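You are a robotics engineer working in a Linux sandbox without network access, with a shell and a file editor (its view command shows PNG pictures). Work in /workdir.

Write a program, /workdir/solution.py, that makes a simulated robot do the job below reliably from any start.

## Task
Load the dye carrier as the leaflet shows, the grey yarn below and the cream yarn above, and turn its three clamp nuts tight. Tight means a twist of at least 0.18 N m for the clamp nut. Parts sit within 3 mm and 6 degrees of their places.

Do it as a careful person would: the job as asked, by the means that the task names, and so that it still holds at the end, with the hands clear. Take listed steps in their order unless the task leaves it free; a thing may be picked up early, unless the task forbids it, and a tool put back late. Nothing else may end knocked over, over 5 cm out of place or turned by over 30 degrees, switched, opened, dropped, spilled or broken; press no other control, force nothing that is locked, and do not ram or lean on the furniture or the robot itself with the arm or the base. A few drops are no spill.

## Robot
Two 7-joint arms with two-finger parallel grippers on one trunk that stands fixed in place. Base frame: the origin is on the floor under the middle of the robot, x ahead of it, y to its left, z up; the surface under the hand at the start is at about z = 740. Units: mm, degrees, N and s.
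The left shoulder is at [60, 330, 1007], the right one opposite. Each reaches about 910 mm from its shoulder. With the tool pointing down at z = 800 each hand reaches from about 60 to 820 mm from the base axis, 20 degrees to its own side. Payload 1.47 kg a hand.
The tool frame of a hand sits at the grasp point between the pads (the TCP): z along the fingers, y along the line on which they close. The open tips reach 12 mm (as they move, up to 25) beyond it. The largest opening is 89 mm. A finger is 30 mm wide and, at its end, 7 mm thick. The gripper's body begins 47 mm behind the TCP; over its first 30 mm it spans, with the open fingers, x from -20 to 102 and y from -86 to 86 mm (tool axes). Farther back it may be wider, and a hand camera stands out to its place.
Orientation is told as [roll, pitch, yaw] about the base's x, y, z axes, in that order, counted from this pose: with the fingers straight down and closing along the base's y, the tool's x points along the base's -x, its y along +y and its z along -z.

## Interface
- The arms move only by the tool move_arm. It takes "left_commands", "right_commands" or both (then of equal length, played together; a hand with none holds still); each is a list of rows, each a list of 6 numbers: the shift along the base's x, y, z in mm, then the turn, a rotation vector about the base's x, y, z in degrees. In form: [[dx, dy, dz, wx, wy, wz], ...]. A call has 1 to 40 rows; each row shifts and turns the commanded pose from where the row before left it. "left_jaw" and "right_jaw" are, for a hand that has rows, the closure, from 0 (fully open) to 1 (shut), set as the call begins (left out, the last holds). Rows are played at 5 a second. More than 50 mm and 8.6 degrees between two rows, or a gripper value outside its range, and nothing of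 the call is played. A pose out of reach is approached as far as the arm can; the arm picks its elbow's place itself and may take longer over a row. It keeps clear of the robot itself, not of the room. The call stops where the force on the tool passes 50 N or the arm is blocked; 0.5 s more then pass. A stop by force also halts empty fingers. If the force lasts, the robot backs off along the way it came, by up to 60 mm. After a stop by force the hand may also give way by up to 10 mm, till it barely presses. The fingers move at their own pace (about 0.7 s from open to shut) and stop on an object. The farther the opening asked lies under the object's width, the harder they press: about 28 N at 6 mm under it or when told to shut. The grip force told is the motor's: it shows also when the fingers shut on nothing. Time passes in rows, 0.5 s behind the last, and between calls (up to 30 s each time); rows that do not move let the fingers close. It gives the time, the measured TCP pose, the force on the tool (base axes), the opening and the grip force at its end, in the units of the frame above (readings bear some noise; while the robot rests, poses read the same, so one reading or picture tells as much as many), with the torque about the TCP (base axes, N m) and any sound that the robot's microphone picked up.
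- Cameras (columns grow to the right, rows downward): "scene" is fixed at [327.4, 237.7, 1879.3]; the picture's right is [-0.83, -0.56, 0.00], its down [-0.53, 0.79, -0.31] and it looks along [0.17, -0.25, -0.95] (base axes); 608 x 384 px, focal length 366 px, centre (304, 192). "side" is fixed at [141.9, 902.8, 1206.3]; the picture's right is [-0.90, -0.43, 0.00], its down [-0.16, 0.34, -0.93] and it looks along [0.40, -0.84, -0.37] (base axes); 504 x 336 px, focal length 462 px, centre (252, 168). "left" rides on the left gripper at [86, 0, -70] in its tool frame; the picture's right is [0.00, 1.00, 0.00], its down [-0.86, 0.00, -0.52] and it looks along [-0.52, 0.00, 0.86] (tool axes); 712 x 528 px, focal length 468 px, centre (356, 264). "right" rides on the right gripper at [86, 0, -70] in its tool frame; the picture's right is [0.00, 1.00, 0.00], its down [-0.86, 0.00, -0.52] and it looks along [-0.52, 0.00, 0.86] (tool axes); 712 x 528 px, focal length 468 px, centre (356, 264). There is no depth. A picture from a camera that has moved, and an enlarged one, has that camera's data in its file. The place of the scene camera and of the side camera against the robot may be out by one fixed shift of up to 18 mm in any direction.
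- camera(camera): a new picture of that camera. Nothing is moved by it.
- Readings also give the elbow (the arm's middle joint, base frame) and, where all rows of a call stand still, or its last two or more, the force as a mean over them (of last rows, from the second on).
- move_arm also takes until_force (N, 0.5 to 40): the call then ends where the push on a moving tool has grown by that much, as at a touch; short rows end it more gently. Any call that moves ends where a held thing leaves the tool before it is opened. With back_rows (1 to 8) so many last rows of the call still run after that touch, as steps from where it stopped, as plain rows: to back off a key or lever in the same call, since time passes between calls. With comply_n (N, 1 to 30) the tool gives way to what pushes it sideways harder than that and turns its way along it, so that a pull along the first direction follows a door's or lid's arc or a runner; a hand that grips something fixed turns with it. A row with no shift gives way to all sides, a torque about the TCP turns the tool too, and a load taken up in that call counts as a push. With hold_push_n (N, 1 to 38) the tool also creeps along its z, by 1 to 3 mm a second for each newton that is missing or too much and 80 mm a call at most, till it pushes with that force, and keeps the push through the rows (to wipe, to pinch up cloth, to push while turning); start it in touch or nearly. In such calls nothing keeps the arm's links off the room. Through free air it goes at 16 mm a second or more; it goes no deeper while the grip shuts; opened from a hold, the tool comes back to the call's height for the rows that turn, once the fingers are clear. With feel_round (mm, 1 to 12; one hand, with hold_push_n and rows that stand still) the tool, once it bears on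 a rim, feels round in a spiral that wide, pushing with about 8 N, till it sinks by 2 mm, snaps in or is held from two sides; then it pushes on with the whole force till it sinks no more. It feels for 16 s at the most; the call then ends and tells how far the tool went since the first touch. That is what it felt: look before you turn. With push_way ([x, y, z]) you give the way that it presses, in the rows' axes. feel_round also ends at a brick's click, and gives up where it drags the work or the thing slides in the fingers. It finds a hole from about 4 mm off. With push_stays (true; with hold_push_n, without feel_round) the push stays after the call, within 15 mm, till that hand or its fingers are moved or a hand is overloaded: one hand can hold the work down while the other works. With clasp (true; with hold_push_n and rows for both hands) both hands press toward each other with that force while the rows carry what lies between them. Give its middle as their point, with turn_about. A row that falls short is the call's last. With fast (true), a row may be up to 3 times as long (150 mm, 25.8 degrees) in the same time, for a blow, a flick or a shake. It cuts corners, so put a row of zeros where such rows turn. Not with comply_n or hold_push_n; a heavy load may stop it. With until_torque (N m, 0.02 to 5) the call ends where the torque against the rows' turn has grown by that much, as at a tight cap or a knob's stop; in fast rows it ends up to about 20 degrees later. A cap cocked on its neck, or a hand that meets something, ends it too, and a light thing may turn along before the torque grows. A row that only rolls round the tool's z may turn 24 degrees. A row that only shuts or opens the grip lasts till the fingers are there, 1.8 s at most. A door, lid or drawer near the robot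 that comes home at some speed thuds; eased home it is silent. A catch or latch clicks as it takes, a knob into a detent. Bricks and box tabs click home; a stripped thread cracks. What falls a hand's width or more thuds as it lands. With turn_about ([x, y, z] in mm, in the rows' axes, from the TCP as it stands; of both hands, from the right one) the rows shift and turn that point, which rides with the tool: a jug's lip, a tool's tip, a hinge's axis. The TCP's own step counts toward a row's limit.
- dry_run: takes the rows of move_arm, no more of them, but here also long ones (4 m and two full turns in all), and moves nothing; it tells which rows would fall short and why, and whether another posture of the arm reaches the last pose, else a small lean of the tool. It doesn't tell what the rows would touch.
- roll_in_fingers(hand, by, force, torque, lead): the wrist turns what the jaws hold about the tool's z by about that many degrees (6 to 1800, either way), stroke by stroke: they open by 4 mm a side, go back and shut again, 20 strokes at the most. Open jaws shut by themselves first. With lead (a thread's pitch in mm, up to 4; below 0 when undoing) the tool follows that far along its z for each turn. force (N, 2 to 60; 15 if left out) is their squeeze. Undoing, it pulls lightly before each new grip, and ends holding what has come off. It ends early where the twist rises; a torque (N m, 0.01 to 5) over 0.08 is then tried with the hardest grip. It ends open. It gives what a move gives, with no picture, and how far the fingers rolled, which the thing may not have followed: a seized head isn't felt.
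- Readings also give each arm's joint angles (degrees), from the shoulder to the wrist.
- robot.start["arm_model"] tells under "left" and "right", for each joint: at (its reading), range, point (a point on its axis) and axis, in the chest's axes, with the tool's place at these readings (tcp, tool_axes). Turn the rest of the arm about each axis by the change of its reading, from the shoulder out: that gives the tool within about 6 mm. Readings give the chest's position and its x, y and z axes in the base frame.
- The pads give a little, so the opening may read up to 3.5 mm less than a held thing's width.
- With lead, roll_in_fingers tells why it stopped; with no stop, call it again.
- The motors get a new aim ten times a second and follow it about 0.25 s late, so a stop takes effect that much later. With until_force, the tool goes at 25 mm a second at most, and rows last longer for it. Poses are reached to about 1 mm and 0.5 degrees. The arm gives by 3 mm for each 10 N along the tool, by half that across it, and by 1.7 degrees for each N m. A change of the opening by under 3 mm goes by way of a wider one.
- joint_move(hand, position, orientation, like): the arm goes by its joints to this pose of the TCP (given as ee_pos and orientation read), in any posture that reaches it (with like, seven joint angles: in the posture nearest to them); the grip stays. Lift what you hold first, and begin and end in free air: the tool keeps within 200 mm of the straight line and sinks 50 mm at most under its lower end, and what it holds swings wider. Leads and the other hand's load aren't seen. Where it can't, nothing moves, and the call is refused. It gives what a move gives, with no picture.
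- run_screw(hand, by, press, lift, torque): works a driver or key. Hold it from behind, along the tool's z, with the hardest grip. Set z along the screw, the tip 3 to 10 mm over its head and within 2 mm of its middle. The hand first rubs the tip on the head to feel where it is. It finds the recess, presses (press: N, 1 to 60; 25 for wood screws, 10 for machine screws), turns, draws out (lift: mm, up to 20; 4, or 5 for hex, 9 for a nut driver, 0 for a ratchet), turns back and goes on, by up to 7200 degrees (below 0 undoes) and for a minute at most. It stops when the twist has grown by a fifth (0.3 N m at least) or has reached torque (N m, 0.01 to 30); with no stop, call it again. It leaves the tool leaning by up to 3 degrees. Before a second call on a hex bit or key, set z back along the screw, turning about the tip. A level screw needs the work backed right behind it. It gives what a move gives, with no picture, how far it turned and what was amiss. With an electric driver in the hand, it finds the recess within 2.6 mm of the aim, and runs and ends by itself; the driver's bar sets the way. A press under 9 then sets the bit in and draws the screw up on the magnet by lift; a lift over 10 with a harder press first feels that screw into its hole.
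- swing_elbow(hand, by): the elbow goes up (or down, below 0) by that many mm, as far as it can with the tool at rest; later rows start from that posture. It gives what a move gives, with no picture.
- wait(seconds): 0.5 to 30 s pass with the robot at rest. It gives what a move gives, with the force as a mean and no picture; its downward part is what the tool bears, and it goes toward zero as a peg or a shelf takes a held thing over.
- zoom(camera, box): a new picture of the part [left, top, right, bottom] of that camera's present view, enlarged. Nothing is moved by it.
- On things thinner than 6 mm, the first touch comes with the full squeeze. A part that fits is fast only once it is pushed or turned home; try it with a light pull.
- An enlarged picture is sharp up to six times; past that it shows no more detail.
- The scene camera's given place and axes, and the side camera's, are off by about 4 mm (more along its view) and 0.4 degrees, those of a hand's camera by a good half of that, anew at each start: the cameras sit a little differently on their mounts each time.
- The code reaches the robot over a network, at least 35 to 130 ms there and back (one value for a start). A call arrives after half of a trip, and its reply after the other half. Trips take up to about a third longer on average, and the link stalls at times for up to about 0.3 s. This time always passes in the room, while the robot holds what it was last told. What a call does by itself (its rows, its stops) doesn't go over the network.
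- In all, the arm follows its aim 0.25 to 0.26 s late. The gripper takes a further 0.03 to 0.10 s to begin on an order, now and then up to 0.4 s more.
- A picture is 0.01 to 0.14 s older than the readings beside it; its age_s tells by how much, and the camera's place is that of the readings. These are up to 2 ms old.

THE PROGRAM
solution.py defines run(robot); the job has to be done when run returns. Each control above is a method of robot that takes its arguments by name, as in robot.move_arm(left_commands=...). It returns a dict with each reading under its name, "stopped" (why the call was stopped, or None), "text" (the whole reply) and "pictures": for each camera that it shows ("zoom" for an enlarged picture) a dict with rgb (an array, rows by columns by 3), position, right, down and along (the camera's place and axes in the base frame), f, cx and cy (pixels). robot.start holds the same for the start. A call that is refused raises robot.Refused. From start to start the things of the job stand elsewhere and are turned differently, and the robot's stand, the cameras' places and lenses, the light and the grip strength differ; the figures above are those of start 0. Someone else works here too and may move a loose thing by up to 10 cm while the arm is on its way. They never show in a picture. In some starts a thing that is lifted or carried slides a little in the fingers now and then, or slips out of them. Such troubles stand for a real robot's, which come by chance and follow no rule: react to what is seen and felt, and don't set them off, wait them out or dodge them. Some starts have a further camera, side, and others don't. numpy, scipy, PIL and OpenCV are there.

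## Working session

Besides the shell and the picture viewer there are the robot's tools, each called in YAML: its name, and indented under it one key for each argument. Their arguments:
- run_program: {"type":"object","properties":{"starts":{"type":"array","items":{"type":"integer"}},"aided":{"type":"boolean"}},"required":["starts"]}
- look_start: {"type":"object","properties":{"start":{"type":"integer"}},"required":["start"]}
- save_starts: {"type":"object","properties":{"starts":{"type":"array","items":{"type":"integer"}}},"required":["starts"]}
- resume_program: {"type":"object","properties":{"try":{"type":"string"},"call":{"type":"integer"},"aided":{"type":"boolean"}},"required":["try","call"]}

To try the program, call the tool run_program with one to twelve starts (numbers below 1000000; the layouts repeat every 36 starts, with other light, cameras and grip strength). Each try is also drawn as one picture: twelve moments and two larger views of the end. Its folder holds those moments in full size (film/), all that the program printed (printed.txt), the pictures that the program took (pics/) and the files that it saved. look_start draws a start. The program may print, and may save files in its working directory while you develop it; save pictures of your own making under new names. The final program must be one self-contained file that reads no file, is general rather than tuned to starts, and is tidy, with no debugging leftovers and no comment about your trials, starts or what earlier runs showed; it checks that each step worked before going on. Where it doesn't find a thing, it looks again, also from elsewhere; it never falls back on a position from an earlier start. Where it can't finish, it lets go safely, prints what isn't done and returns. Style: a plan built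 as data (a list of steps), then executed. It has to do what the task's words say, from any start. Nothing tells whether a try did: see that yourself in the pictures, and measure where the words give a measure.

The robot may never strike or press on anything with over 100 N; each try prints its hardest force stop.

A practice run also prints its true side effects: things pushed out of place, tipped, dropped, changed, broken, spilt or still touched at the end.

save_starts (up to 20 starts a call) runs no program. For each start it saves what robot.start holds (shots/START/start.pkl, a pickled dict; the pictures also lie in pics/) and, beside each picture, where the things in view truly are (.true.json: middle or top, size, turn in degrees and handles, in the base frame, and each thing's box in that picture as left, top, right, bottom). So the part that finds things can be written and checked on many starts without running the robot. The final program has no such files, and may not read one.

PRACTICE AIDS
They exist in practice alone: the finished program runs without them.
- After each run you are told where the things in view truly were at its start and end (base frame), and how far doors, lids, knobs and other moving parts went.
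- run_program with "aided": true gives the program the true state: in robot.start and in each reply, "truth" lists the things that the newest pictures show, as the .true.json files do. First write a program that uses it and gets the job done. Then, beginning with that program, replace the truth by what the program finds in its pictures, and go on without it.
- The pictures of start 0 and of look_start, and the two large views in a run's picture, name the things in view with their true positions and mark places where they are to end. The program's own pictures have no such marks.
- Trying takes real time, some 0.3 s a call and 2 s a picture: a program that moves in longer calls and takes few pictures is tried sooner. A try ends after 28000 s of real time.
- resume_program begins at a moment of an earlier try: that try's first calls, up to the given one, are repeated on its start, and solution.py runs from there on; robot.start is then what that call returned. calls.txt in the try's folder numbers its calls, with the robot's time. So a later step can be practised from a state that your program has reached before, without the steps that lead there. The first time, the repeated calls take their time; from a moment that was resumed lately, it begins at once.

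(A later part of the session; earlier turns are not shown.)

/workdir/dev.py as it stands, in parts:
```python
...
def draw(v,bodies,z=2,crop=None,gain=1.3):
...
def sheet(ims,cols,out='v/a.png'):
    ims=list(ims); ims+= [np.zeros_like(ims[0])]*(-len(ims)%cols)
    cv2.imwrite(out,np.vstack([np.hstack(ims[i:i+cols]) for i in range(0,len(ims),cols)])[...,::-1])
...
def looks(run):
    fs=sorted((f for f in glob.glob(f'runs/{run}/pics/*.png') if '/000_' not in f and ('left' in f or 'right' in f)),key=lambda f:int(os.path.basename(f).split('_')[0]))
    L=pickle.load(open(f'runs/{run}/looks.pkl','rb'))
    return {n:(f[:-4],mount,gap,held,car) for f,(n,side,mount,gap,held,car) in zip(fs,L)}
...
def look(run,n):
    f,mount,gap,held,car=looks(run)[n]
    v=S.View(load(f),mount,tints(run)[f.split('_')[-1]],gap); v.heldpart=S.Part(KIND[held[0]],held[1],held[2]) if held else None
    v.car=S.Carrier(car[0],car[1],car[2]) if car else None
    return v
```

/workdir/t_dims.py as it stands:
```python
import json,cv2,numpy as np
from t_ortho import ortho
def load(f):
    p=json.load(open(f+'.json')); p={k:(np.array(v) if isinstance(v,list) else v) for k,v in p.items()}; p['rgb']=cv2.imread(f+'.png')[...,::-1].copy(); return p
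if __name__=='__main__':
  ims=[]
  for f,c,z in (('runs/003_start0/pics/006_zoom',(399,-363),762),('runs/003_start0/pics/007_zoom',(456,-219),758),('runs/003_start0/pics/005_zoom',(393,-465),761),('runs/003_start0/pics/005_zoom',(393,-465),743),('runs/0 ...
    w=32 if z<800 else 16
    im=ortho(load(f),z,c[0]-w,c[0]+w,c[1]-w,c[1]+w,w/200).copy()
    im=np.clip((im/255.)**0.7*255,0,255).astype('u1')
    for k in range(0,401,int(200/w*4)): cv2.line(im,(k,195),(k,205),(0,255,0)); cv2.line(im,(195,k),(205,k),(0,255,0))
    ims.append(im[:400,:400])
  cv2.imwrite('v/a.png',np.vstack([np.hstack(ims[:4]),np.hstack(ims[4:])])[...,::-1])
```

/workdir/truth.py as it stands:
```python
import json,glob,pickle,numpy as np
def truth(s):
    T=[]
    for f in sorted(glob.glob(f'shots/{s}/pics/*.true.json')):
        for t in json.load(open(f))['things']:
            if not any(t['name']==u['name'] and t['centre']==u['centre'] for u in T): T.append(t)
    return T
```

run_program:
  starts: [5,7,9,11,13,17,15,16,18,19,20,21]

```text
start 5: the program ran to its end; ended at 1351 s after 689 calls; force stops 0; side effects: none; picture: runs/019_start5/film.png
truly, at the start (base frame, mm): dye carrier middle [610.0, -7.0, 809.0], turned 10.0 degrees; grey yarn package middle [634.0, 119.0, 761.0], turned 3.0 degrees; grey yarn package middle [391.0, 266.0, 765.0], turned -153.0 degrees; grey yarn package middle [610.0, 413.0, 761.0], turned -160.0 degrees; cream yarn package middle [629.0, 256.0, 770.0], turned 179.0 degrees; cream yarn package middle [514.0, 119.0, 761.0], turned 12.0 degrees; cream yarn package middle [725.0, 151.0, 761.0], turned 6.0 degrees; steel seat middle [423.0, 81.0, 746.0], turned -84.0 degrees; red spacer middle [732.0, -241.0, 744.0],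 turned -102.0 degrees; steel seat middle [606.0, -159.0, 746.0], turned -30.0 degrees; red spacer middle [469.0, -569.0, 744.0], turned 78.0 degrees; steel seat middle [378.0, -398.0, 746.0], turned 21.0 degrees; red spacer middle [464.0, -337.0, 753.0], turned 94.0 degrees; clamp nut middle [583.0, -243.0, 755.0], turned 67.0 degrees; clamp nut middle [416.0, -204.0, 750.0], turned -48.0 degrees; clamp nut middle [694.0, -485.0, 757.0], turned -18.0 degrees
truly, at the end (base frame, mm): dye carrier middle [610.0, -8.0, 809.0], turned 10.0 degrees; grey yarn package middle [610.0, -7.0, 798.0], turned -4.0 degrees; grey yarn package middle [526.0, -23.0, 798.0], turned 176.0 degrees; grey yarn package middle [692.0, 7.0, 798.0], turned 159.0 degrees; cream yarn package middle [610.0, -7.0, 849.0], turned 161.0 degrees; cream yarn package middle [527.0, -23.0, 849.0], turned -7.0 degrees; cream yarn package middle [693.0, 8.0, 849.0], turned 23.0 degrees; steel seat middle [609.0, -7.0, 770.0], turned -106.0 degrees; red spacer middle [526.0, -23.0, 823.0], turned -83.0 degrees; steel seat middle [526.0, -23.0, 770.0], turned -6.0 degrees; red spacer middle [610.0, -7.0, 823.0], turned 133.0 degrees; steel seat middle [693.0, 7.0, 770.0], turned -142.0 degrees; red spacer middle [693.0, 7.0, 823.0], turned 125.0 degrees; clamp nut middle [526.0, -23.0, 880.0], turned -79.0 degrees; clamp nut middle [610.0, -8.0, 880.0], turned 175.0 degrees; clamp nut middle [693.0, 8.0, 880.0], turned 143.0 degrees
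Done.

start 7: the program ran to its end; ended at 1373 s after 735 calls; force stops 0; side effects: none; picture: runs/019_start7/film.png
truly, at the start (base frame, mm): dye carrier middle [686.0, 107.0, 809.0], turned -59.0 degrees; grey yarn package middle [836.0, 452.0, 761.0], turned 100.0 degrees; grey yarn package middle [461.0, -38.0, 761.0], turned -3.0 degrees; grey yarn package middle [660.0, 407.0, 770.0], turned -119.0 degrees; cream yarn package middle [413.0, 222.0, 761.0], turned 111.0 degrees; cream yarn package middle [503.0, 199.0, 761.0], turned 66.0 degrees; cream yarn package middle [486.0, 108.0, 761.0], turned -82.0 degrees; steel seat middle [435.0, -206.0, 746.0], turned 81.0 degrees; red spacer middle [621.0, -351.0, 753.0], turned -109.0 degrees; steel seat middle [703.0, -352.0, 755.0], turned -113.0 degrees; red spacer middle [544.0, -257.0, 753.0], turned 16.0 degrees; steel seat middle [460.0, -370.0, 755.0], turned 29.0 degrees; red spacer middle [544.0, -451.0, 744.0], turned 87.0 degrees; clamp nut middle [591.0, -176.0, 759.0], turned 158.0 degrees; clamp nut middle [580.0, -93.0, 750.0], turned -42.0 degrees; clamp nut middle [819.0, -283.0, 750.0], turned -96.0 degrees
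truly, at the end (base frame, mm): dye carrier middle [686.0, 107.0, 809.0], turned -59.0 degrees; grey yarn package middle [729.0, 34.0, 798.0], turned 58.0 degrees; grey yarn package middle [643.0, 180.0, 798.0], turned 30.0 degrees; grey yarn package middle [687.0, 106.0, 798.0], turned -102.0 degrees; cream yarn package middle [642.0, 179.0, 849.0], turned 108.0 degrees; cream yarn package middle [687.0, 107.0, 849.0], turned 30.0 degrees; cream yarn package middle [730.0, 34.0, 849.0], turned -89.0 degrees; steel seat middle [643.0, 180.0, 770.0], turned 78.0 degrees; red spacer middle [729.0, 34.0, 823.0], turned -78.0 degrees; steel seat middle [729.0, 34.0, 770.0], turned -79.0 degrees; red spacer middle [642.0, 180.0, 823.0], turned 72.0 degrees; steel seat middle [686.0, 107.0, 770.0], turned 119.0 degrees; red spacer middle [686.0, 107.0, 823.0], turned 139.0 degrees; clamp nut middle [642.0, 180.0, 880.0], turned 29.0 degrees; clamp nut middle [686.0, 107.0, 880.0], turned 168.0 degrees; clamp nut middle [730.0, 34.0, 880.0], turned 31.0 degrees
Done.

start 9: the program ran to its end; ended at 1290 s after 640 calls; force stops 0; side effects: none; picture: runs/019_start9/film.png
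truly, at the start (base frame, mm): dye carrier middle [599.0, 71.0, 809.0], turned 37.0 degrees; grey yarn package middle [670.0, 528.0, 761.0], turned 89.0 degrees; grey yarn package middle [430.0, 499.0, 761.0], turned 146.0 degrees; grey yarn package middle [575.0, 455.0, 770.0], turned 124.0 degrees; cream yarn package middle [809.0, 329.0, 761.0], turned -101.0 degrees; cream yarn package middle [411.0, 200.0, 761.0], turned 127.0 degrees; cream yarn package middle [406.0, 69.0, 761.0], turned 3.0 degrees; steel seat middle [519.0, -251.0, 755.0], turned 175.0 degrees; red spacer middle [555.0, -465.0, 744.0], turned 67.0 degrees; steel seat middle [475.0, -101.0, 746.0], turned 107.0 degrees; red spacer middle [433.0, -391.0, 753.0], turned -71.0 degrees; steel seat middle [748.0, -340.0, 746.0], turned -105.0 degrees; red spacer middle [646.0, -470.0, 744.0], turned -147.0 degrees; clamp nut middle [405.0, -37.0, 750.0], turned 124.0 degrees; clamp nut middle [593.0, -125.0, 750.0], turned 133.0 degrees; clamp nut middle [584.0, -343.0, 759.0], turned -35.0 degrees
truly, at the end (base frame, mm): dye carrier middle [598.0, 71.0, 809.0], turned 37.0 degrees; grey yarn package middle [598.0, 71.0, 798.0], turned 36.0 degrees; grey yarn package middle [665.0, 123.0, 798.0], turned 107.0 degrees; grey yarn package middle [531.0, 20.0, 798.0], turned 81.0 degrees; cream yarn package middle [529.0, 20.0, 849.0], turned -107.0 degrees; cream yarn package middle [665.0, 123.0, 849.0], turned 145.0 degrees; cream yarn package middle [598.0, 72.0, 849.0], turned 33.0 degrees; steel seat middle [530.0, 20.0, 770.0], turned -160.0 degrees; red spacer middle [598.0, 71.0, 823.0], turned 129.0 degrees; steel seat middle [666.0, 122.0, 770.0], turned 135.0 degrees; red spacer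 middle [530.0, 20.0, 823.0], turned -29.0 degrees; steel seat middle [598.0, 72.0, 770.0], turned -100.0 degrees; red spacer middle [665.0, 122.0, 823.0], turned -103.0 degrees; clamp nut middle [666.0, 122.0, 880.0], turned -11.0 degrees; clamp nut middle [530.0, 20.0, 880.0], turned -56.0 degrees; clamp nut middle [598.0, 71.0, 880.0], turned -165.0 degrees
Trouble with "put a clamp nut on spindle 1": the clamp nut has slid in the fingers
Done.

start 11: the program ran to its end; ended at 1388 s after 686 calls; force stops 0; side effects: none; picture: runs/019_start11/film.png
truly, at the start (base frame, mm): dye carrier middle [450.0, 174.0, 809.0], turned 174.0 degrees; grey yarn package middle [527.0, 547.0, 770.0], turned -94.0 degrees; grey yarn package middle [350.0, 402.0, 768.0], turned 171.0 degrees; grey yarn package middle [373.0, 618.0, 761.0], turned -105.0 degrees; cream yarn package middle [354.0, 279.0, 761.0], turned -167.0 degrees; cream yarn package middle [657.0, 258.0, 761.0], turned 6.0 degrees; cream yarn package middle [737.0, 466.0, 761.0], turned -26.0 degrees; steel seat middle [599.0, 67.0, 746.0], turned 41.0 degrees; red spacer middle [636.0, 151.0, 744.0], turned 96.0 degrees; steel seat middle [557.0, -73.0, 755.0], turned 93.0 degrees; red spacer middle [537.0, -185.0, 753.0], turned -84.0 degrees; steel seat middle [559.0, -297.0, 755.0], turned -104.0 degrees; red spacer middle [376.0, -266.0, 753.0], turned -114.0 degrees; clamp nut middle [487.0, -369.0, 750.0], turned 106.0 degrees; clamp nut middle [467.0, 45.0, 750.0], turned -83.0 degrees; clamp nut middle [685.0, -238.0, 750.0], turned 53.0 degrees
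truly, at the end (base frame, mm): dye carrier middle [450.0, 174.0, 809.0], turned 173.0 degrees; grey yarn package middle [535.0, 165.0, 798.0], turned -133.0 degrees; grey yarn package middle [451.0, 174.0, 798.0], turned -18.0 degrees; grey yarn package middle [365.0, 184.0, 798.0], turned 176.0 degrees; cream yarn package middle [365.0, 184.0, 849.0], turned -166.0 degrees; cream yarn package middle [450.0, 174.0, 849.0], turned 2.0 degrees; cream yarn package middle [535.0, 164.0, 849.0], turned -54.0 degrees; steel seat middle [451.0, 174.0, 770.0], turned 56.0 degrees; red spacer middle [450.0, 174.0, 823.0], turned 91.0 degrees; steel seat middle [534.0, 164.0, 770.0], turned 116.0 degrees; red spacer middle [365.0, 184.0, 823.0], turned -37.0 degrees; steel seat middle [366.0, 184.0, 770.0], turned -84.0 degrees; red spacer middle [535.0, 164.0, 823.0], turned 51.0 degrees; clamp nut middle [450.0, 174.0, 880.0], turned -7.0 degrees; clamp nut middle [366.0, 184.0, 880.0], turned 123.0 degrees; clamp nut middle [534.0, 164.0, 880.0], turned -107.0 degrees
Trouble with "put a steel seat on spindle 3": there is no room for the fingers beside a steel seat
Trouble with "put a grey yarn package on spindle 2": the grey yarn package is not seen on its spindle
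Trouble with "put a red spacer on spindle 1": there is no room for the fingers beside a red spacer
Done.

start 13: the program ran to its end; ended at 1386 s after 723 calls; force stops 0; side effects: none; picture: runs/019_start13/film.png
truly, at the start (base frame, mm): dye carrier middle [631.0, -70.0, 809.0], turned -46.0 degrees; grey yarn package middle [586.0, 112.0, 761.0], turned -120.0 degrees; grey yarn package middle [434.0, 120.0, 761.0], turned -163.0 degrees; grey yarn package middle [394.0, 406.0, 766.0], turned 134.0 degrees; cream yarn package middle [714.0, 401.0, 768.0], turned 161.0 degrees; cream yarn package middle [523.0, 468.0, 761.0], turned 166.0 degrees; cream yarn package middle [433.0, 6.0, 761.0], turned -122.0 degrees; steel seat middle [386.0, -87.0, 746.0], turned -24.0 degrees; red spacer middle [414.0, -262.0, 753.0], turned 119.0 degrees; steel seat middle [715.0, -248.0, 746.0], turned -76.0 degrees; red spacer middle [792.0, -415.0, 744.0], turned 171.0 degrees; steel seat middle [466.0, -148.0, 746.0], turned -40.0 degrees; red spacer middle [746.0, -334.0, 744.0], turned -9.0 degrees; clamp nut middle [636.0, -361.0, 759.0], turned -176.0 degrees; clamp nut middle [525.0, -358.0, 759.0], turned 123.0 degrees; clamp nut middle [467.0, -437.0, 759.0], turned -111.0 degrees
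truly, at the end (base frame, mm): dye carrier middle [631.0, -70.0, 809.0], turned -46.0 degrees; grey yarn package middle [573.0, -8.0, 798.0], turned -127.0 degrees; grey yarn package middle [691.0, -131.0, 798.0], turned 164.0 degrees; grey yarn package middle [631.0, -70.0, 798.0], turned -28.0 degrees; cream yarn package middle [631.0, -69.0, 849.0], turned 122.0 degrees; cream yarn package middle [572.0, -8.0, 849.0], turned 125.0 degrees; cream yarn package middle [690.0, -131.0, 849.0], turned -155.0 degrees; steel seat middle [573.0, -9.0, 770.0], turned -33.0 degrees; red spacer middle [631.0, -70.0, 823.0], turned 135.0 degrees; red spacer middle [572.0, -8.0, 823.0], turned -135.0 degrees; steel seat middle [690.0, -131.0, 770.0], turned -54.0 degrees; red spacer middle [690.0, -131.0, 823.0], turned 3.0 degrees; clamp nut middle [690.0, -131.0, 880.0], turned 37.0 degrees; clamp nut middle [631.0, -70.0, 880.0], turned -16.0 degrees; clamp nut middle [572.0, -9.0, 880.0], turned 152.0 degrees; carrier parts board middle [525.0, -340.0, 744.0], turned -96.0 degrees
Done.

start 17: the program ran to its end; ended at 1320 s after 635 calls; force stops 0; side effects: none; picture: runs/019_start17/film.png
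truly, at the start (base frame, mm): dye carrier middle [596.0, 129.0, 809.0], turned -95.0 degrees; grey yarn package middle [639.0, 402.0, 770.0], turned -175.0 degrees; grey yarn package middle [433.0, 551.0, 761.0], turned -179.0 degrees; grey yarn package middle [383.0, 278.0, 766.0], turned -133.0 degrees; cream yarn package middle [537.0, 367.0, 770.0], turned 4.0 degrees; cream yarn package middle [712.0, 119.0, 761.0], turned -83.0 degrees; cream yarn package middle [481.0, 191.0, 761.0], turned -134.0 degrees; steel seat middle [536.0, -209.0, 755.0], turned 180.0 degrees; red spacer middle [429.0, 59.0, 744.0], turned -2.0 degrees; steel seat middle [755.0, -146.0, 746.0], turned 78.0 degrees; red spacer middle [707.0, 7.0, 744.0], turned 65.0 degrees; steel seat middle [720.0, -222.0, 746.0], turned -163.0 degrees; red spacer middle [581.0, -297.0, 753.0], turned -117.0 degrees; clamp nut middle [591.0, -67.0, 750.0], turned -107.0 degrees; clamp nut middle [481.0, -10.0, 750.0], turned -85.0 degrees; clamp nut middle [389.0, -117.0, 756.0], turned 104.0 degrees
truly, at the end (base frame, mm): dye carrier middle [594.0, 129.0, 809.0], turned -96.0 degrees; grey yarn package middle [594.0, 129.0, 798.0], turned 158.0 degrees; grey yarn package middle [602.0, 214.0, 798.0], turned 123.0 degrees; grey yarn package middle [585.0, 44.0, 798.0], turned -165.0 degrees; cream yarn package middle [594.0, 129.0, 849.0], turned -12.0 degrees; cream yarn package middle [602.0, 214.0, 849.0], turned -122.0 degrees; cream yarn package middle [585.0, 44.0, 849.0], turned -154.0 degrees; steel seat middle [602.0, 214.0, 770.0], turned -153.0 degrees; red spacer middle [594.0, 129.0, 823.0], turned 19.0 degrees; steel seat middle [594.0, 129.0, 770.0], turned 135.0 degrees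; red spacer middle [602.0, 214.0, 823.0], turned 73.0 degrees; steel seat middle [585.0, 45.0, 770.0], turned -150.0 degrees; red spacer middle [585.0, 45.0, 823.0], turned -81.0 degrees; clamp nut middle [586.0, 45.0, 880.0], turned 92.0 degrees; clamp nut middle [594.0, 129.0, 880.0], turned 126.0 degrees; clamp nut middle [603.0, 214.0, 880.0], turned -13.0 degrees
Trouble with "put a cream yarn package on spindle 3": a cream yarn package is not where it was
Trouble with "put a clamp nut on spindle 3": the left hand was stopped: stopped in row 6 (left hand): the held thing left the tool; the
Done.

start 15: the program ran to its end; ended at 1402 s after 646 calls; force stops 1, the hardest at 50 N; side effects: none; picture: runs/019_start15/film.png
truly, at the start (base frame, mm): dye carrier middle [553.0, 57.0, 809.0], turned -85.0 degrees; grey yarn package middle [674.0, 338.0, 770.0], turned 73.0 degrees; grey yarn package middle [691.0, 167.0, 761.0], turned 113.0 degrees; grey yarn package middle [443.0, 213.0, 761.0], turned -91.0 degrees; cream yarn package middle [752.0, 336.0, 761.0], turned -92.0 degrees; cream yarn package middle [373.0, 358.0, 765.0], turned 156.0 degrees; cream yarn package middle [401.0, 573.0, 761.0], turned -78.0 degrees; steel seat middle [670.0, 37.0, 746.0], turned 132.0 degrees; red spacer middle [383.0, -349.0, 750.0], turned 147.0 degrees; steel seat middle [385.0, -162.0, 753.0], turned -55.0 degrees; red spacer middle [510.0, -189.0, 753.0], turned -75.0 degrees; steel seat middle [434.0, 38.0, 746.0], turned -91.0 degrees; red spacer middle [525.0, -379.0, 750.0], turned 94.0 degrees; clamp nut middle [763.0, 54.0, 750.0], turned -66.0 degrees; clamp nut middle [833.0, -154.0, 750.0], turned -35.0 degrees; clamp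 nut middle [657.0, -375.0, 756.0], turned 95.0 degrees
truly, at the end (base frame, mm): dye carrier middle [553.0, 56.0, 809.0], turned -86.0 degrees; grey yarn package middle [547.0, 141.0, 798.0], turned 59.0 degrees; grey yarn package middle [554.0, 56.0, 798.0], turned 96.0 degrees; grey yarn package middle [560.0, -28.0, 798.0], turned -121.0 degrees; cream yarn package middle [561.0, -28.0, 849.0], turned -146.0 degrees; cream yarn package middle [548.0, 141.0, 849.0], turned 151.0 degrees; cream yarn package middle [554.0, 56.0, 849.0], turned -144.0 degrees; steel seat middle [547.0, 141.0, 770.0], turned 169.0 degrees; red spacer middle [547.0, 141.0, 823.0], turned -32.0 degrees; steel seat middle [554.0, 56.0, 770.0], turned -102.0 degrees; red spacer middle [554.0, 56.0, 823.0], turned -42.0 degrees; steel seat middle [560.0, -28.0, 770.0], turned -118.0 degrees; red spacer middle [560.0, -29.0, 823.0], turned 170.0 degrees; clamp nut middle [547.0, 141.0, 880.0], turned 132.0 degrees; clamp nut middle [560.0, -28.0, 880.0], turned 108.0 degrees; clamp nut middle [553.0, 56.0, 880.0], turned -18.0 degrees
Trouble with "put a steel seat on spindle 3": the fingers did not close on the steel seat
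Done.

start 16: the program ran to its end; ended at 1403 s after 671 calls; force stops 0; side effects: none; picture: runs/019_start16/film.png
truly, at the start (base frame, mm): dye carrier middle [561.0, 158.0, 809.0], turned 11.0 degrees; grey yarn package middle [461.0, 650.0, 761.0], turned -35.0 degrees; grey yarn package middle [629.0, 639.0, 761.0], turned -107.0 degrees; grey yarn package middle [421.0, 305.0, 761.0], turned 138.0 degrees; cream yarn package middle [592.0, 282.0, 761.0], turned -13.0 degrees; cream yarn package middle [673.0, 307.0, 761.0], turned -172.0 degrees; cream yarn package middle [550.0, 513.0, 770.0], turned -31.0 degrees; steel seat middle [715.0, -113.0, 746.0], turned 9.0 degrees; red spacer middle [547.0, -152.0, 753.0], turned 23.0 degrees; steel seat middle [552.0, 41.0, 746.0], turned -54.0 degrees; red spacer middle [405.0, 13.0, 744.0], turned 48.0 degrees; steel seat middle [548.0, -406.0, 746.0], turned 59.0 degrees; red spacer middle [649.0, -360.0, 744.0], turned -5.0 degrees; clamp nut middle [652.0, 28.0, 750.0], turned 152.0 degrees; clamp nut middle [736.0, 53.0, 750.0], turned -85.0 degrees; clamp nut middle [654.0, -296.0, 759.0], turned 93.0 degrees
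truly, at the end (base frame, mm): dye carrier middle [560.0, 160.0, 809.0], turned 12.0 degrees; grey yarn package middle [476.0, 142.0, 798.0], turned -104.0 degrees; grey yarn package middle [643.0, 179.0, 798.0], turned 171.0 degrees; grey yarn package middle [559.0, 160.0, 798.0], turned 123.0 degrees; cream yarn package middle [559.0, 160.0, 849.0], turned -28.0 degrees; cream yarn package middle [642.0, 178.0, 849.0], turned 175.0 degrees; cream yarn package middle [477.0, 142.0, 849.0], turned -83.0 degrees; steel seat middle [559.0, 160.0, 770.0], turned 49.0 degrees; red spacer middle [560.0, 159.0, 823.0], turned 58.0 degrees; steel seat middle [643.0, 179.0, 770.0], turned -33.0 degrees; red spacer middle [643.0, 178.0, 823.0], turned 83.0 degrees; steel seat middle [476.0, 141.0, 770.0], turned 85.0 degrees; red spacer middle [477.0, 142.0, 823.0], turned -20.0 degrees; clamp nut middle [560.0, 160.0, 880.0], turned -8.0 degrees; clamp nut middle [643.0, 178.0, 880.0], turned 119.0 degrees; clamp nut middle [477.0, 142.0, 880.0], turned -19.0 degrees
Trouble with "put a steel seat on spindle 1": the right hand was stopped: stopped in row 1 (right hand): the held thing left the tool; t
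Trouble with "put a grey yarn package on spindle 1": the left hand was stopped: stopped in row 11 (left hand): the held thing left the tool; th
Trouble with "put a clamp nut on spindle 3": the clamp nut is not seen on its spindle
Done.

start 18: the program ran to its end; ended at 1382 s after 666 calls; force stops 0; side effects: none; picture: runs/019_start18/film.png
truly, at the start (base frame, mm): dye carrier middle [679.0, 165.0, 809.0], turned -2.0 degrees; grey yarn package middle [794.0, 471.0, 761.0], turned -58.0 degrees; grey yarn package middle [499.0, 280.0, 761.0], turned -126.0 degrees; grey yarn package middle [601.0, 283.0, 761.0], turned 32.0 degrees; cream yarn package middle [423.0, 463.0, 766.0], turned 12.0 degrees; cream yarn package middle [530.0, 588.0, 767.0], turned 52.0 degrees; cream yarn package middle [453.0, 141.0, 761.0], turned 137.0 degrees; steel seat middle [818.0, -214.0, 746.0], turned 0.0 degrees; red spacer middle [452.0, -28.0, 744.0], turned -29.0 degrees; steel seat middle [715.0, -344.0, 746.0], turned 174.0 degrees; red spacer middle [524.0, -264.0, 753.0], turned 2.0 degrees; steel seat middle [530.0, 61.0, 746.0], turned 177.0 degrees; red spacer middle [410.0, -327.0, 744.0], turned -174.0 degrees; clamp nut middle [664.0, 62.0, 750.0], turned 160.0 degrees; clamp nut middle [604.0, -18.0, 750.0], turned -39.0 degrees; clamp nut middle [769.0, 55.0, 750.0], turned 58.0 degrees
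truly, at the end (base frame, mm): dye carrier middle [679.0, 165.0, 809.0], turned -2.0 degrees; grey yarn package middle [764.0, 162.0, 798.0], turned -86.0 degrees; grey yarn package middle [593.0, 168.0, 798.0], turned -128.0 degrees; grey yarn package middle [679.0, 165.0, 798.0], turned 17.0 degrees; cream yarn package middle [679.0, 165.0, 849.0], turned -29.0 degrees; cream yarn package middle [593.0, 168.0, 849.0], turned 1.0 degrees; cream yarn package middle [764.0, 162.0, 849.0], turned 148.0 degrees; steel seat middle [594.0, 169.0, 770.0], turned 34.0 degrees; red spacer middle [678.0, 165.0, 823.0], turned 1.0 degrees; steel seat middle [679.0, 165.0, 770.0], turned -139.0 degrees; red spacer middle [763.0, 162.0, 823.0], turned 70.0 degrees; steel seat middle [764.0, 161.0, 770.0], turned -150.0 degrees; red spacer middle [593.0, 168.0, 823.0], turned -179.0 degrees; clamp nut middle [679.0, 165.0, 880.0], turned 28.0 degrees; clamp nut middle [594.0, 168.0, 880.0], turned 162.0 degrees; clamp nut middle [764.0, 162.0, 880.0], turned 146.0 degrees
Trouble with "put a steel seat on spindle 1": the fingers did not close on the steel seat
Done.

start 19: the program ran to its end; ended at 1376 s after 676 calls; force stops 0; side effects: none; picture: runs/019_start19/film.png
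truly, at the start (base frame, mm): dye carrier middle [498.0, 63.0, 809.0], turned 114.0 degrees; grey yarn package middle [543.0, 371.0, 770.0], turned 96.0 degrees; grey yarn package middle [672.0, 53.0, 761.0], turned -9.0 degrees; grey yarn package middle [693.0, 221.0, 761.0], turned -94.0 degrees; cream yarn package middle [510.0, 264.0, 761.0], turned 77.0 degrees; cream yarn package middle [412.0, 292.0, 761.0], turned -40.0 degrees; cream yarn package middle [727.0, 453.0, 766.0], turned 57.0 degrees; steel seat middle [636.0, 145.0, 746.0], turned -78.0 degrees; red spacer middle [485.0, -149.0, 753.0], turned -113.0 degrees; steel seat middle [389.0, -126.0, 755.0], turned -65.0 degrees; red spacer middle [689.0, -51.0, 744.0], turned 179.0 degrees; steel seat middle [439.0, -416.0, 746.0], turned 136.0 degrees; red spacer middle [660.0, -142.0, 753.0], turned 159.0 degrees; clamp nut middle [596.0, -290.0, 759.0], turned -133.0 degrees; clamp nut middle [617.0, -404.0, 750.0], turned 55.0 degrees; clamp nut middle [700.0, -300.0, 750.0], turned 26.0 degrees
truly, at the end (base frame, mm): dye carrier middle [499.0, 63.0, 809.0], turned 114.0 degrees; grey yarn package middle [464.0, 140.0, 798.0], turned 67.0 degrees; grey yarn package middle [533.0, -15.0, 798.0], turned -15.0 degrees; grey yarn package middle [499.0, 62.0, 798.0], turned -112.0 degrees; cream yarn package middle [533.0, -15.0, 849.0], turned 59.0 degrees; cream yarn package middle [464.0, 141.0, 849.0], turned -58.0 degrees; cream yarn package middle [499.0, 63.0, 849.0], turned 15.0 degrees; steel seat middle [499.0, 63.0, 770.0], turned -103.0 degrees; red spacer middle [499.0, 63.0, 823.0], turned -96.0 degrees; steel seat middle [464.0, 141.0, 770.0], turned -63.0 degrees; red spacer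 middle [533.0, -14.0, 823.0], turned -175.0 degrees; steel seat middle [533.0, -15.0, 770.0], turned 170.0 degrees; red spacer middle [464.0, 141.0, 823.0], turned -168.0 degrees; clamp nut middle [533.0, -15.0, 880.0], turned 92.0 degrees; clamp nut middle [499.0, 63.0, 880.0], turned -56.0 degrees; clamp nut middle [464.0, 140.0, 880.0], turned -91.0 degrees
Done.

start 20: the program ran to its end; ended at 1263 s after 592 calls; force stops 0; side effects: none; picture: runs/019_start20/film.png
truly, at the start (base frame, mm): dye carrier middle [581.0, 149.0, 809.0], turned -96.0 degrees; grey yarn package middle [724.0, 306.0, 761.0], turned -80.0 degrees; grey yarn package middle [450.0, 274.0, 761.0], turned -38.0 degrees; grey yarn package middle [597.0, 341.0, 767.0], turned -59.0 degrees; cream yarn package middle [654.0, 627.0, 761.0], turned 130.0 degrees; cream yarn package middle [452.0, 414.0, 770.0], turned -70.0 degrees; cream yarn package middle [643.0, 487.0, 770.0], turned 18.0 degrees; steel seat middle [440.0, -362.0, 746.0], turned -141.0 degrees; red spacer middle [441.0, 148.0, 744.0], turned 76.0 degrees; steel seat middle [470.0, 64.0, 746.0], turned 147.0 degrees; red spacer middle [727.0, -94.0, 744.0], turned 175.0 degrees; steel seat middle [637.0, -138.0, 755.0], turned 178.0 degrees; red spacer middle [522.0, -139.0, 753.0], turned -44.0 degrees; clamp nut middle [419.0, -27.0, 750.0], turned -167.0 degrees; clamp nut middle [574.0, -230.0, 759.0], turned -143.0 degrees; clamp nut middle [678.0, -23.0, 750.0], turned 80.0 degrees
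truly, at the end (base frame, mm): dye carrier middle [581.0, 149.0, 809.0], turned -96.0 degrees; grey yarn package middle [580.0, 150.0, 798.0], turned -72.0 degrees; grey yarn package middle [572.0, 65.0, 798.0], turned -56.0 degrees; grey yarn package middle [589.0, 234.0, 798.0], turned -98.0 degrees; cream yarn package middle [590.0, 234.0, 849.0], turned 90.0 degrees; cream yarn package middle [581.0, 149.0, 849.0], turned -97.0 degrees; cream yarn package middle [572.0, 65.0, 849.0], turned -23.0 degrees; steel seat middle [581.0, 149.0, 770.0], turned -95.0 degrees; red spacer middle [590.0, 234.0, 823.0], turned 87.0 degrees; steel seat middle [590.0, 234.0, 770.0], turned 160.0 degrees; red spacer middle [572.0, 65.0, 823.0], turned 159.0 degrees; steel seat middle [572.0, 65.0, 770.0], turned -169.0 degrees; red spacer middle [581.0, 149.0, 823.0], turned -11.0 degrees; clamp nut middle [590.0, 234.0, 880.0], turned 64.0 degrees; clamp nut middle [572.0, 65.0, 880.0], turned 79.0 degrees; clamp nut middle [581.0, 149.0, 880.0], turned -79.0 degrees
Done.

start 21: the program ran to its end; ended at 1302 s after 641 calls; force stops 0; side effects: none; picture: runs/019_start21/film.png
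truly, at the start (base frame, mm): dye carrier middle [604.0, 135.0, 809.0], turned -86.0 degrees; grey yarn package middle [646.0, 442.0, 770.0], turned 10.0 degrees; grey yarn package middle [486.0, 281.0, 761.0], turned 107.0 degrees; grey yarn package middle [464.0, 520.0, 770.0], turned -112.0 degrees; cream yarn package middle [568.0, 521.0, 770.0], turned 34.0 degrees; cream yarn package middle [596.0, 626.0, 761.0], turned 61.0 degrees; cream yarn package middle [633.0, 313.0, 761.0], turned 7.0 degrees; steel seat middle [640.0, -345.0, 746.0], turned 152.0 degrees; red spacer middle [502.0, 186.0, 744.0], turned -164.0 degrees; steel seat middle [686.0, -194.0, 755.0], turned -170.0 degrees; red spacer middle [709.0, 159.0, 744.0], turned -2.0 degrees; steel seat middle [647.0, -405.0, 746.0], turned 95.0 degrees; red spacer middle [621.0, -85.0, 753.0], turned -179.0 degrees; clamp nut middle [504.0, 22.0, 750.0], turned 158.0 degrees; clamp nut middle [430.0, 2.0, 750.0], turned 167.0 degrees; clamp nut middle [617.0, -262.0, 759.0], turned 104.0 degrees
truly, at the end (base frame, mm): dye carrier middle [603.0, 134.0, 809.0], turned -86.0 degrees; grey yarn package middle [610.0, 50.0, 798.0], turned -32.0 degrees; grey yarn package middle [597.0, 219.0, 798.0], turned 90.0 degrees; grey yarn package middle [603.0, 135.0, 798.0], turned -149.0 degrees; cream yarn package middle [610.0, 49.0, 849.0], turned -20.0 degrees; cream yarn package middle [604.0, 134.0, 849.0], turned 23.0 degrees; cream yarn package middle [598.0, 218.0, 849.0], turned -56.0 degrees; steel seat middle [610.0, 50.0, 770.0], turned -131.0 degrees; red spacer middle [597.0, 219.0, 823.0], turned -34.0 degrees; steel seat middle [598.0, 219.0, 770.0], turned -134.0 degrees; red spacer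 middle [604.0, 135.0, 823.0], turned -4.0 degrees; steel seat middle [604.0, 134.0, 770.0], turned 154.0 degrees; red spacer middle [610.0, 49.0, 823.0], turned -172.0 degrees; clamp nut middle [597.0, 219.0, 880.0], turned 16.0 degrees; clamp nut middle [603.0, 134.0, 880.0], turned 16.0 degrees; clamp nut middle [610.0, 50.0, 880.0], turned -39.0 degrees
Done.
```

```bash
cd /workdir; export W=200; grep -c ELBOW runs/019_*/log.txt | tr '\n' ' '; grep -h ELBOW runs/019_*/log.txt | sed 's/  */ /g' | sort -k6 -n | head -8; grep -H SOUND runs/019_*/log.txt | head; echo == 15; grep -n "50 N\|passed\|force on the tool [^c]" runs/019_start15/log.txt | cut -c1-250; awk '/ mv /{match($0,/F \[[^]]*\]/); s=substr($0,RSTART+3,RLENGTH-4); split(s,a," "); f=sqrt(a[1]^2+a[2]^2+a[3]^2); if(f>11) print FILENAME, $0}' runs/019_*/log.txt | sed 's/  */ /g' | cut -c1-220
```

```text
runs/019_start11/log.txt:0 runs/019_start13/log.txt:3 runs/019_start15/log.txt:1 runs/019_start16/log.txt:1 runs/019_start17/log.txt:0 runs/019_start18/log.txt:0 runs/019_start19/log.txt:1 runs/019_start20/log.txt:0 runs/019_start21/log.txt:0 runs/019_start5/log.txt:4 runs/019_start7/log.txt:2 runs/019_start9/log.txt:2  1 1.5 ELBOW [ 5.2 -406. 1288.6] [ 396.8 -237.4 1067.2] [ 41.9 -27.4 -20.7 124.6 -9.5 81.4 -155.3]
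 2 2.9 ELBOW [ 2.1 -402.3 1290.6] [ 399.2 -243.5 1067.3] [ 40.3 -27.1 -20.2 124.5 -9.2 81.2 -149.3]
 2 3.0 ELBOW [ 6.3 -401.3 1289.6] [ 403.2 -237.5 1082.3] [ 41.3 -25.9 -20.2 121.2 -8.9 83.3 -148.8]
 1 1.6 ELBOW [ 11.5 -400.3 1293.7] [ 400.6 -232.2 1083.3] [ 42.9 -26.1 -20.7 121. -9.1 83.7 -154.8]
 1 1.8 ELBOW [ 14.1 -399.7 1293.5] [ 402.9 -227.1 1059.1] [ 42.3 -25.4 -20.5 124.6 -8.8 79.6 -154.8]
 2 3.2 ELBOW [ 10.9 -395.5 1293.5] [ 405.2 -233.1 1059.5] [ 40.7 -25.3 -20.1 124.5 -8.6 79.6 -148.9]
 563 1026.3 ELBOW [ 74.6 -388.7 1298.6] [ 490.9 -291. 1028.5] [ 59.4 -15.1 -48.7 116.9 -11.8 72.7 30.3]
 428 784.1 ELBOW [ 15.3 -387.3 1296.3] [ 439.7 -371.4 1058.3] [ 29.5 -22.2 -29.4 120.7 -11. 79.1 -15.8]
runs/019_start16/log.txt: 181  353.6    SOUND heard: thud
== 15
68: 127  260.1    mv l 1 ['left_jaw'] [670.9  38.6 765.5] F [0.3 1.3 2.9] T [ 0.06 -0.08  0.03] yaw 155.9 gap 19.7 0.1 the force on the tool passed its limit at 50 N (the readings
runs/019_start11/log.txt 541 1025.4 mv r 3 ['hold_push_n', 'feel_round', 'push_way'] [450.1 173.8 907.6] F [-10. -1. 8.2] T [-0.16 0.01 -0.02] yaw 14.8 gap 30.6 28.0 went since the first touch: [0.0, 0.0, 0.0]
runs/019_start11/log.txt 542 1033.2 mv r 36 ['until_torque'] [449.9 173.9 906. ] F [-14.6 -3.4 9. ] T [-0.01 0.22 0.04] yaw 92.4 gap 30.6 28.3 
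runs/019_start21/log.txt 417 748.1 mv r 3 ['hold_push_n', 'feel_round', 'push_way'] [609.6 49.8 906.9] F [-7.8 -2.6 9.1] T [-0.05 0.15 -0.05] yaw -8.5 gap 31.7 27.6 went since the first touch: [0.0, -0.1, -0.9]
runs/019_start5/log.txt 503 967.5 mv l 35 ['until_torque'] [608.8 -8.2 906.7] F [-3.4 8.6 6.6] T [0.22 0.04 0.02] yaw 8.6 gap 31.1 26.7 
```

```bash
cd /workdir && export W=180; echo == 16a;  ./tr 019_start16 TROUBLE 4 7 1; echo == 16b;  ./tr 019_start16 TROUBLE 4 9 2; echo == 16c; ./tr 019_start16 TROUBLE 10 10 3; echo == 17; ./tr 019_start17 TROUBLE 4 8 2; echo == 11;  ./tr 019_start11 TROUBLE 3 4 1; ./tr 019_start11 TROUBLE 6 8 2;  ./tr 019_start11 TROUBLE 3 4 3
```

```text
== 16a
 78 158.3 settled [0.16 0.03 0.09] [0.12 0.08 -0.2]
 80 161.4 bring_over right 0
 81 162.6 mv r 4 [] [548.8 -405.6 838.1] F [-0.3 0.2 0.1] T [-0.02 0.02 0.01] yaw 167.8 gap 0.0 19.7 the held thing left the tool; the commanded pose is now the 
 81 162.6 TROUBLE bring_over the right hand was stopped: stopped in row 1 (right hand): the held thing left the tool; the commanded pose is now the measured one
 81 162.6 recover 
 86 168.2 load steel seat 0
 86 168.2 search steel seat
 86 168.2 pick G(7.6 right steel[548.98 -406.95 753.] lean 0 f24)
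== 16b
 180 350.6 bring_over left 0
 181 353.6 mv l 24 [] [604.4 570.2 960.1] F [2.1 -1.5 1.4] T [0.17 0.14 0.02] yaw -163.6 gap 0.0 16.9 the held thing left the tool; the commanded pose is now the 
 181 353.6 SOUND heard: thud
 181 353.6 TROUBLE bring_over the left hand was stopped: stopped in row 11 (left hand): the held thing left the tool; the commanded pose is now the measured one
 181 353.6 recover 
 184 356.6 mv l 1 [] [603.4 573.7 968.6] F [-0.7 -0.5 0.5] T [0. 0.02 -0.01] yaw -163.2 gap 45.3 0.0 
 186 357.9 load grey yarn package 0
 186 357.9 search grey yarn package
 186 357.9 pick G(3.8 left grey [460.47 650.38 782.] lean 0 f36)
 188 370.1 confirm grey [460.69 650.34 782.] 0.78 [0.78]
== 16c
 610 1239.8 mv l 3 ['hold_push_n', 'feel_round', 'push_way'] [643.5 176.8 908.3] F [-4.8 5.7 7.4] T [0.11 0.2 0.01] yaw -57.6 gap 32.1 26.9 went since the first touch: [-1.2, 3.3, 
 611 1247.5 mv l 35 ['until_torque'] [644. 177.9 907.] F [-2. 6.5 5.4] T [0.03 -0.04 -0.01] yaw 25.3 gap 32.1 27.1 
 611 1247.5 stroke (277.25 False) [643.4 178. 907.2]
 614 1258.3 settled [-0.21 0.21 0.17] [-0.37 -0.17 0.19]
 616 1268.5 mv l 36 ['until_torque'] [646.8 180. 905.8] F [3.8 6.5 0.6] T [0.09 -0.21 0.03] yaw 25.3 gap 32.0 26.8 
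 616 1268.5 stroke (280.19 False) [644.2 178.8 909.]
 619 1271.0 on_spindle None
 619 1271.0 TROUBLE start_nut the clamp nut is not seen on its spindle
 619 1271.0 recover 
 621 1273.1 mv l 1 [] [644.1 173.3 948.] F [0.5 -0.2 -1.] T [-0.01 0.06 -0.05] yaw 25.0 gap 54.9 0.1 
 623 1274.4 start_nut 2
 623 1274.4 spindle_views 2
 624 1276.4 joint_move None
 628 1286.3 car[559.83 160.11 740.]12.47 [0.72 0.7]
 628 1286.3 on_spindle clamp[643.17 178.51 896.81][-0. -0. 1.]
 628 1286.3 tighten 2
== 17
 538 1092.3 mv l 5 uf [383.7 -117. 775.9] F [0.5 -0.1 -0.5] T [-0.02 0.01 0.01] yaw 119.2 gap 44.8 0.0 
 538 1092.3 settled [0.41 -0.07 0.21] [0.1 -0.19 0.12]
 540 1095.5 mv l 6 [] [366.1 -116.4 837.9] F [-0.7 0. -0.3] T [0.02 -0.02 0.03] yaw 119.3 gap 0.2 22.5 the held thing left the tool; the commanded pose is now the 
 540 1095.5 TROUBLE pick the left hand was stopped: stopped in row 6 (left hand): the held thing left the tool; the commanded pose is now the measured one
 540 1095.5 recover 
 545 1100.4 start_nut 2
 545 1100.4 search clamp nut
 545 1100.4 pick G(4.9 left clamp[359.52 -127.77 761.] lean 0 f300)
 547 1104.2 confirm clamp[359.67 -127.67 761.] 0.72 [0.73]
== 11
 115 219.0 search steel seat
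 115 219.0 pick G(7.6 right steel[559.21 -296.37 762.] lean 0 f0)
 120 229.1 confirm steel[558.6 -296.25 758.1][0.3 0.09 0.95] 0.84 [0.84]
 120 229.1 TROUBLE pick there is no room for the fingers beside a steel seat
 120 229.1 recover 
 122 231.1 mv r 1 [] [558.7 -295.8 950.8] F [0.8 0.6 0.1] T [0.03 -0.01 -0.01] yaw 179.9 gap 88.9 0.1 
 209 381.8 mv l 22 ['until_force', 'comply_n'] [444.4 179.7 911.5] F [0.6 0. -0.5] T [0.01 0.02 0.] yaw 134.8 gap 53.5 28.0 STOP
 210 394.4 mv l 3 ['hold_push_n', 'feel_round', 'push_way'] [444.3 179.9 831.3] F [-0.5 -0.3 -0.4] T [0.03 0.01 0.01] yaw 134.8 gap 53.5 28.0 
 211 395.3 mv l 2 ['until_force', 'comply_n'] [444.2 179.8 825.2] F [-0.2 -1.4 -0.5] T [0. 0. 0.01] yaw 134.9 gap 53.5 27.8 
 214 398.0 on_spindle grey [450.31 173.27 826.54]
 214 398.0 seated False [0.87]
 214 398.0 TROUBLE load the grey yarn package is not seen on its spindle
 214 398.0 recover 
 216 399.9 mv l 1 [] [444.9 180.3 951.2] F [-0.4 0.1 -0.2] T [-0.01 0. -0.01] yaw 134.9 gap 77.6 0.0 
 218 400.9 load grey yarn package 1
 218 400.9 spindle_views 1
 219 403.1 joint_move None
 223 411.5 car[450.13 173.95 740.]173.75 [0.66 0.72]
 244 448.8 search red spacer
 244 448.8 pick G(4.6 right red s[376.29 -265.4 758.] lean 8 f276)
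 252 469.4 confirm red s[375.95 -264.48 753.45][-0.02 -0.18 0.98] 0.9 [0.9]
 252 469.4 TROUBLE pick there is no room for the fingers beside a red spacer
 252 469.4 recover 
 254 471.4 mv r 1 [] [377. -264.2 950.8] F [0. 0.4 -0.8] T [-0.01 0.02 -0.01] yaw 96.3 gap 88.5 0.0 
```

```bash
cd /workdir && export W=200; ./lg 019_start15 58,72; ./lg 019_start11 | grep -A6 "^ 223 "; ./lg 019_start11 | grep -B12 "^ 209 " | head -12; export OMP_NUM_THREADS=1; python3 - <<'E'
from dev import *
r='019_start11'; ims=[]
print([n for n in looks(r) if 100<n<260])
for n,p in ((120,[559,-296,758]),(123,[559,-296,758]),(252,[376,-265,755]),(214,[450,174,820]),(221,[450,174,820]),(223,[450,174,820])):
    v=look(r,n); ims.append(draw(v,[],2,(np.array(p,float),200)))
r='019_start15'
print([n for n in looks(r) if 110<n<140])
for n in [n for n in looks(r) if 118<n<133][-2:]:
    v=look(r,n); ims.append(draw(v,[],1,(np.array([670,37,750.]),200)))
sheet(ims,4)
E
```

```text
 115 236.3 search steel seat
 115 236.3 pick G(7.6 left steel[671.03 36.74 753.] lean 0 f336)
 117 243.0 confirm steel[670.52 36.71 753.] 0.69 [0.63]
 118 248.6 mv l 21 ['until_force'] [671.7 36.7 838.2] F [-0.3 -0.1 -0.1] T [-0.01 0. 0.01] yaw 156.1 gap 88.8 0.1 
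 119 248.6 confirm steel[670.51 36.58 753.] 0.72 [0.69 0.75]
 120 250.3 mv l 1 ['left_jaw'] [671.6 36.7 838.3] F [0. -0.2 -0.5] T [-0.03 -0.01 0.01] yaw 156.1 gap 49.8 0.1 
 121 253.4 mv l 12 ['until_force'] [670.4 37.1 782.4] F [0.5 -0.1 -0.4] T [-0.02 0. 0.] yaw 156.2 gap 49.8 0.0 
 121 253.4 settled [-0.11 0.52 -0.01] [0.05 -0.13 0.2]
 122 254.8 mv l 4 ['until_force'] [671.6 36.8 767.8] F [-1. 0.3 1.7] T [0.09 -0.02 -0.02] yaw 156.1 gap 49.8 0.2 
 126 259.0 settled [0.19 0.12 1.59] [0.04 0.09 -0.3]
 127 260.1 mv l 1 ['left_jaw'] [670.9 38.6 765.5] F [0.3 1.3 2.9] T [0.06 -0.08 0.03] yaw 155.9 gap 19.7 0.1 the force on the tool passed its limit at 50 N (the readings
 127 260.1 TROUBLE pick the fingers did not close on the steel seat
 127 260.1 recover 
 128 261.1 mv l 1 ['left_jaw'] [669.8 36.8 765.2] F [-0.3 -0.3 -0.7] T [0. -0.05 0.] yaw 155.9 gap 44.9 0.1 
 130 264.9 mv l 1 ['left_jaw'] [670. 37.9 940.9] F [-0.1 0.6 0.9] T [0.03 -0.01 -0.01] yaw 155.9 gap 89.0 0.1 
 223 411.5 car[450.13 173.95 740.]173.75 [0.66 0.72]
 223 411.5 on_spindle grey [450.39 173.4 819.9][-0. 0. 1.]
 223 411.5 seated True [0.83 0.76]
 223 411.5 load grey yarn package 2
 223 411.5 search grey yarn package
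 223 411.5 pick G(3.8 left grey [373.5 617.38 782.] lean 0 f48)
 225 417.5 confirm grey [373.23 617.69 782.] 0.79 [0.79]
 226 422.7 mv l 21 ['until_force'] [372.8 617.4 836.8] F [-0.9 0. 0.3] T [0.02 -0.01 0.04] yaw -132.0 gap 88.4 0.1 
 227 422.7 confirm grey [373.16 617.6 782.] 0.8 [0.81 0.8]
 228 423.8 mv l 1 ['left_jaw'] [372.8 617.5 836.9] F [-0.5 1. -0.2] T [0. 0. 0.02] yaw -132.0 gap 66.4 0.1 
 229 425.6 mv l 6 ['until_force'] [373.7 618. 809.8] F [0. 0.2 0.6] T [0.01 -0.01 0.] yaw -132.0 gap 66.4 0.1 
 229 425.6 settled [0.54 0.4 0.37] [-0.07 0.07 -0.]
 193 354.5 mv l 5 ['until_force'] [342.5 400.2 821.] F [-0.2 -0.2 0.4] T [0.01 -0.01 0.02] yaw -32.9 gap 66.8 0.0 
 194 355.5 settled [-0.69 -0.12 0.11] [0.06 0.28 -0.]
 195 357.2 mv l 6 ['until_force'] [347.7 400. 794.8] F [0.4 0.1 1.] T [-0.04 0.03 -0.04] yaw -33.0 gap 66.8 0.1 
 196 358.2 settled [-0.09 -0.23 -0.46] [-0.29 -0.09 0.02]
 197 359.9 mv l 1 ['left_jaw'] [348.4 399.4 795.4] F [0.2 -0.7 0.2] T [-0.01 -0.01 -0.01] yaw -33.0 gap 53.5 27.6 
 198 361.2 bring_over left 1
 201 371.7 held grey [3.57 0.31 8.11][0.53 -0. -0.85] [0.72]
 201 371.7 car[449.64 174.37 740.]173.66 [0.79]
 203 374.1 held grey [3.56 0.28 8.13][0.54 -0. -0.84] [0.68]
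 203 374.1 car[449.83 174.24 740.]173.71 [0.79 0.78]
 208 380.1 settled [-0.28 -0.72 0.76] [0.18 -0.22 -0.02]
 208 380.1 slide_down left 1 99.50
[104, 106, 115, 120, 124, 129, 131, 146, 148, 157, 166, 168, 176, 178, 187, 189, 191, 201, 203, 214, 218, 221, 223, 225, 227, 234, 236, 244, 252, 256]Traceback (most recent call last):
  File "<stdin>", line 5, in <module>
  File "/workdir/dev.py", line 62, in look
    f,mount,gap,held,car=looks(run)[n]
                         ~~~~~~~~~~^^^
KeyError: 123
```

```bash
cd /workdir && export OMP_NUM_THREADS=1; python3 - <<'E'
from dev import *
r='019_start11'; ims=[]
for n,p in ((120,[559,-296,758]),(124,[559,-296,758]),(252,[376,-265,755]),(214,[450,174,820]),(221,[450,174,820]),(223,[450,174,820])):
    v=look(r,n); ims.append(draw(v,[],2,(np.array(p,float),200)))
r='019_start15'
print([n for n in looks(r) if 110<n<140])
for n in [n for n in looks(r) if 118<n<133][-2:]:
    v=look(r,n); ims.append(draw(v,[],1,(np.array([670,37,750.]),200)))
sheet(ims,4)
E
./lg 019_start11 | grep -A8 "^ 124 " | head -12;  ./lg 019_start15 | grep -A6 "^ 131 " | head -12
```

```text
[115, 117, 119, 131, 133, 135]
 124 231.8 load steel seat 2
 124 231.8 search steel seat
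 124 231.8 pick G(10.2 right steel[558.6 -296.25 758.1][0.3 0.09 0.95] lean 32 f36)
 129 239.6 confirm steel[559.67 -296.49 762.] 0.8 [0.83]
 130 245.2 mv r 22 ['until_force'] [553.1 -302.2 837.9] F [-0.3 0. 0.2] T [0.01 -0.02 0.04] yaw -143.7 gap 88.9 0.1 
 131 245.2 confirm steel[559.6 -296.47 762.] 0.82 [0.79 0.81]
 132 246.8 mv r 1 ['right_jaw'] [553.4 -302.2 838.1] F [0.6 0.4 -0.9] T [-0.02 0.03 -0.03] yaw -143.7 gap 50.0 0.1 
 133 249.1 mv r 9 ['until_force'] [554.4 -302.9 794.5] F [0.3 -0.4 -0.2] T [-0.02 0. -0.01] yaw -143.8 gap 50.0 0.1 
 134 250.1 settled [-0.55 -0.01 0.37] [0.07 0.05 0.05]
 135 251.4 mv r 4 ['until_force'] [552.4 -299.8 778.1] F [0.3 0.5 -0.7] T [-0.04 -0.02 -0.02] yaw -144.0 gap 50.0 0.0 
 139 255.2 settled [0.65 0.29 -0.43] [0.07 0.05 0.05]
 131 264.9 load steel seat 2
 131 264.9 search steel seat
 131 264.9 pick G(7.6 left steel[693.76 85.75 753.] lean 0 f312)
 133 271.4 confirm steel[693.75 86.03 753.] 0.78 [0.78]
 134 276.8 mv l 21 ['until_force'] [694. 85.1 838.8] F [0.1 0.1 -1.1] T [0.03 0.03 0.02] yaw 131.9 gap 89.0 0.0 
 135 276.8 confirm steel[693.61 86.06 753.] 0.78 [0.78 0.77]
 136 278.2 mv l 1 ['left_jaw'] [693.9 85.2 838.3] F [-0.7 0.3 0.7] T [0.02 -0.01 0.03] yaw 132.0 gap 49.8 0.1 
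 137 281.3 mv l 12 ['until_force'] [693.4 85.2 782.1] F [0.3 0.4 -0.7] T [0. 0. 0.] yaw 132.0 gap 49.8 0.0 
 138 282.3 settled [0.39 0.34 0.39] [-0.08 -0.21 0.]
```

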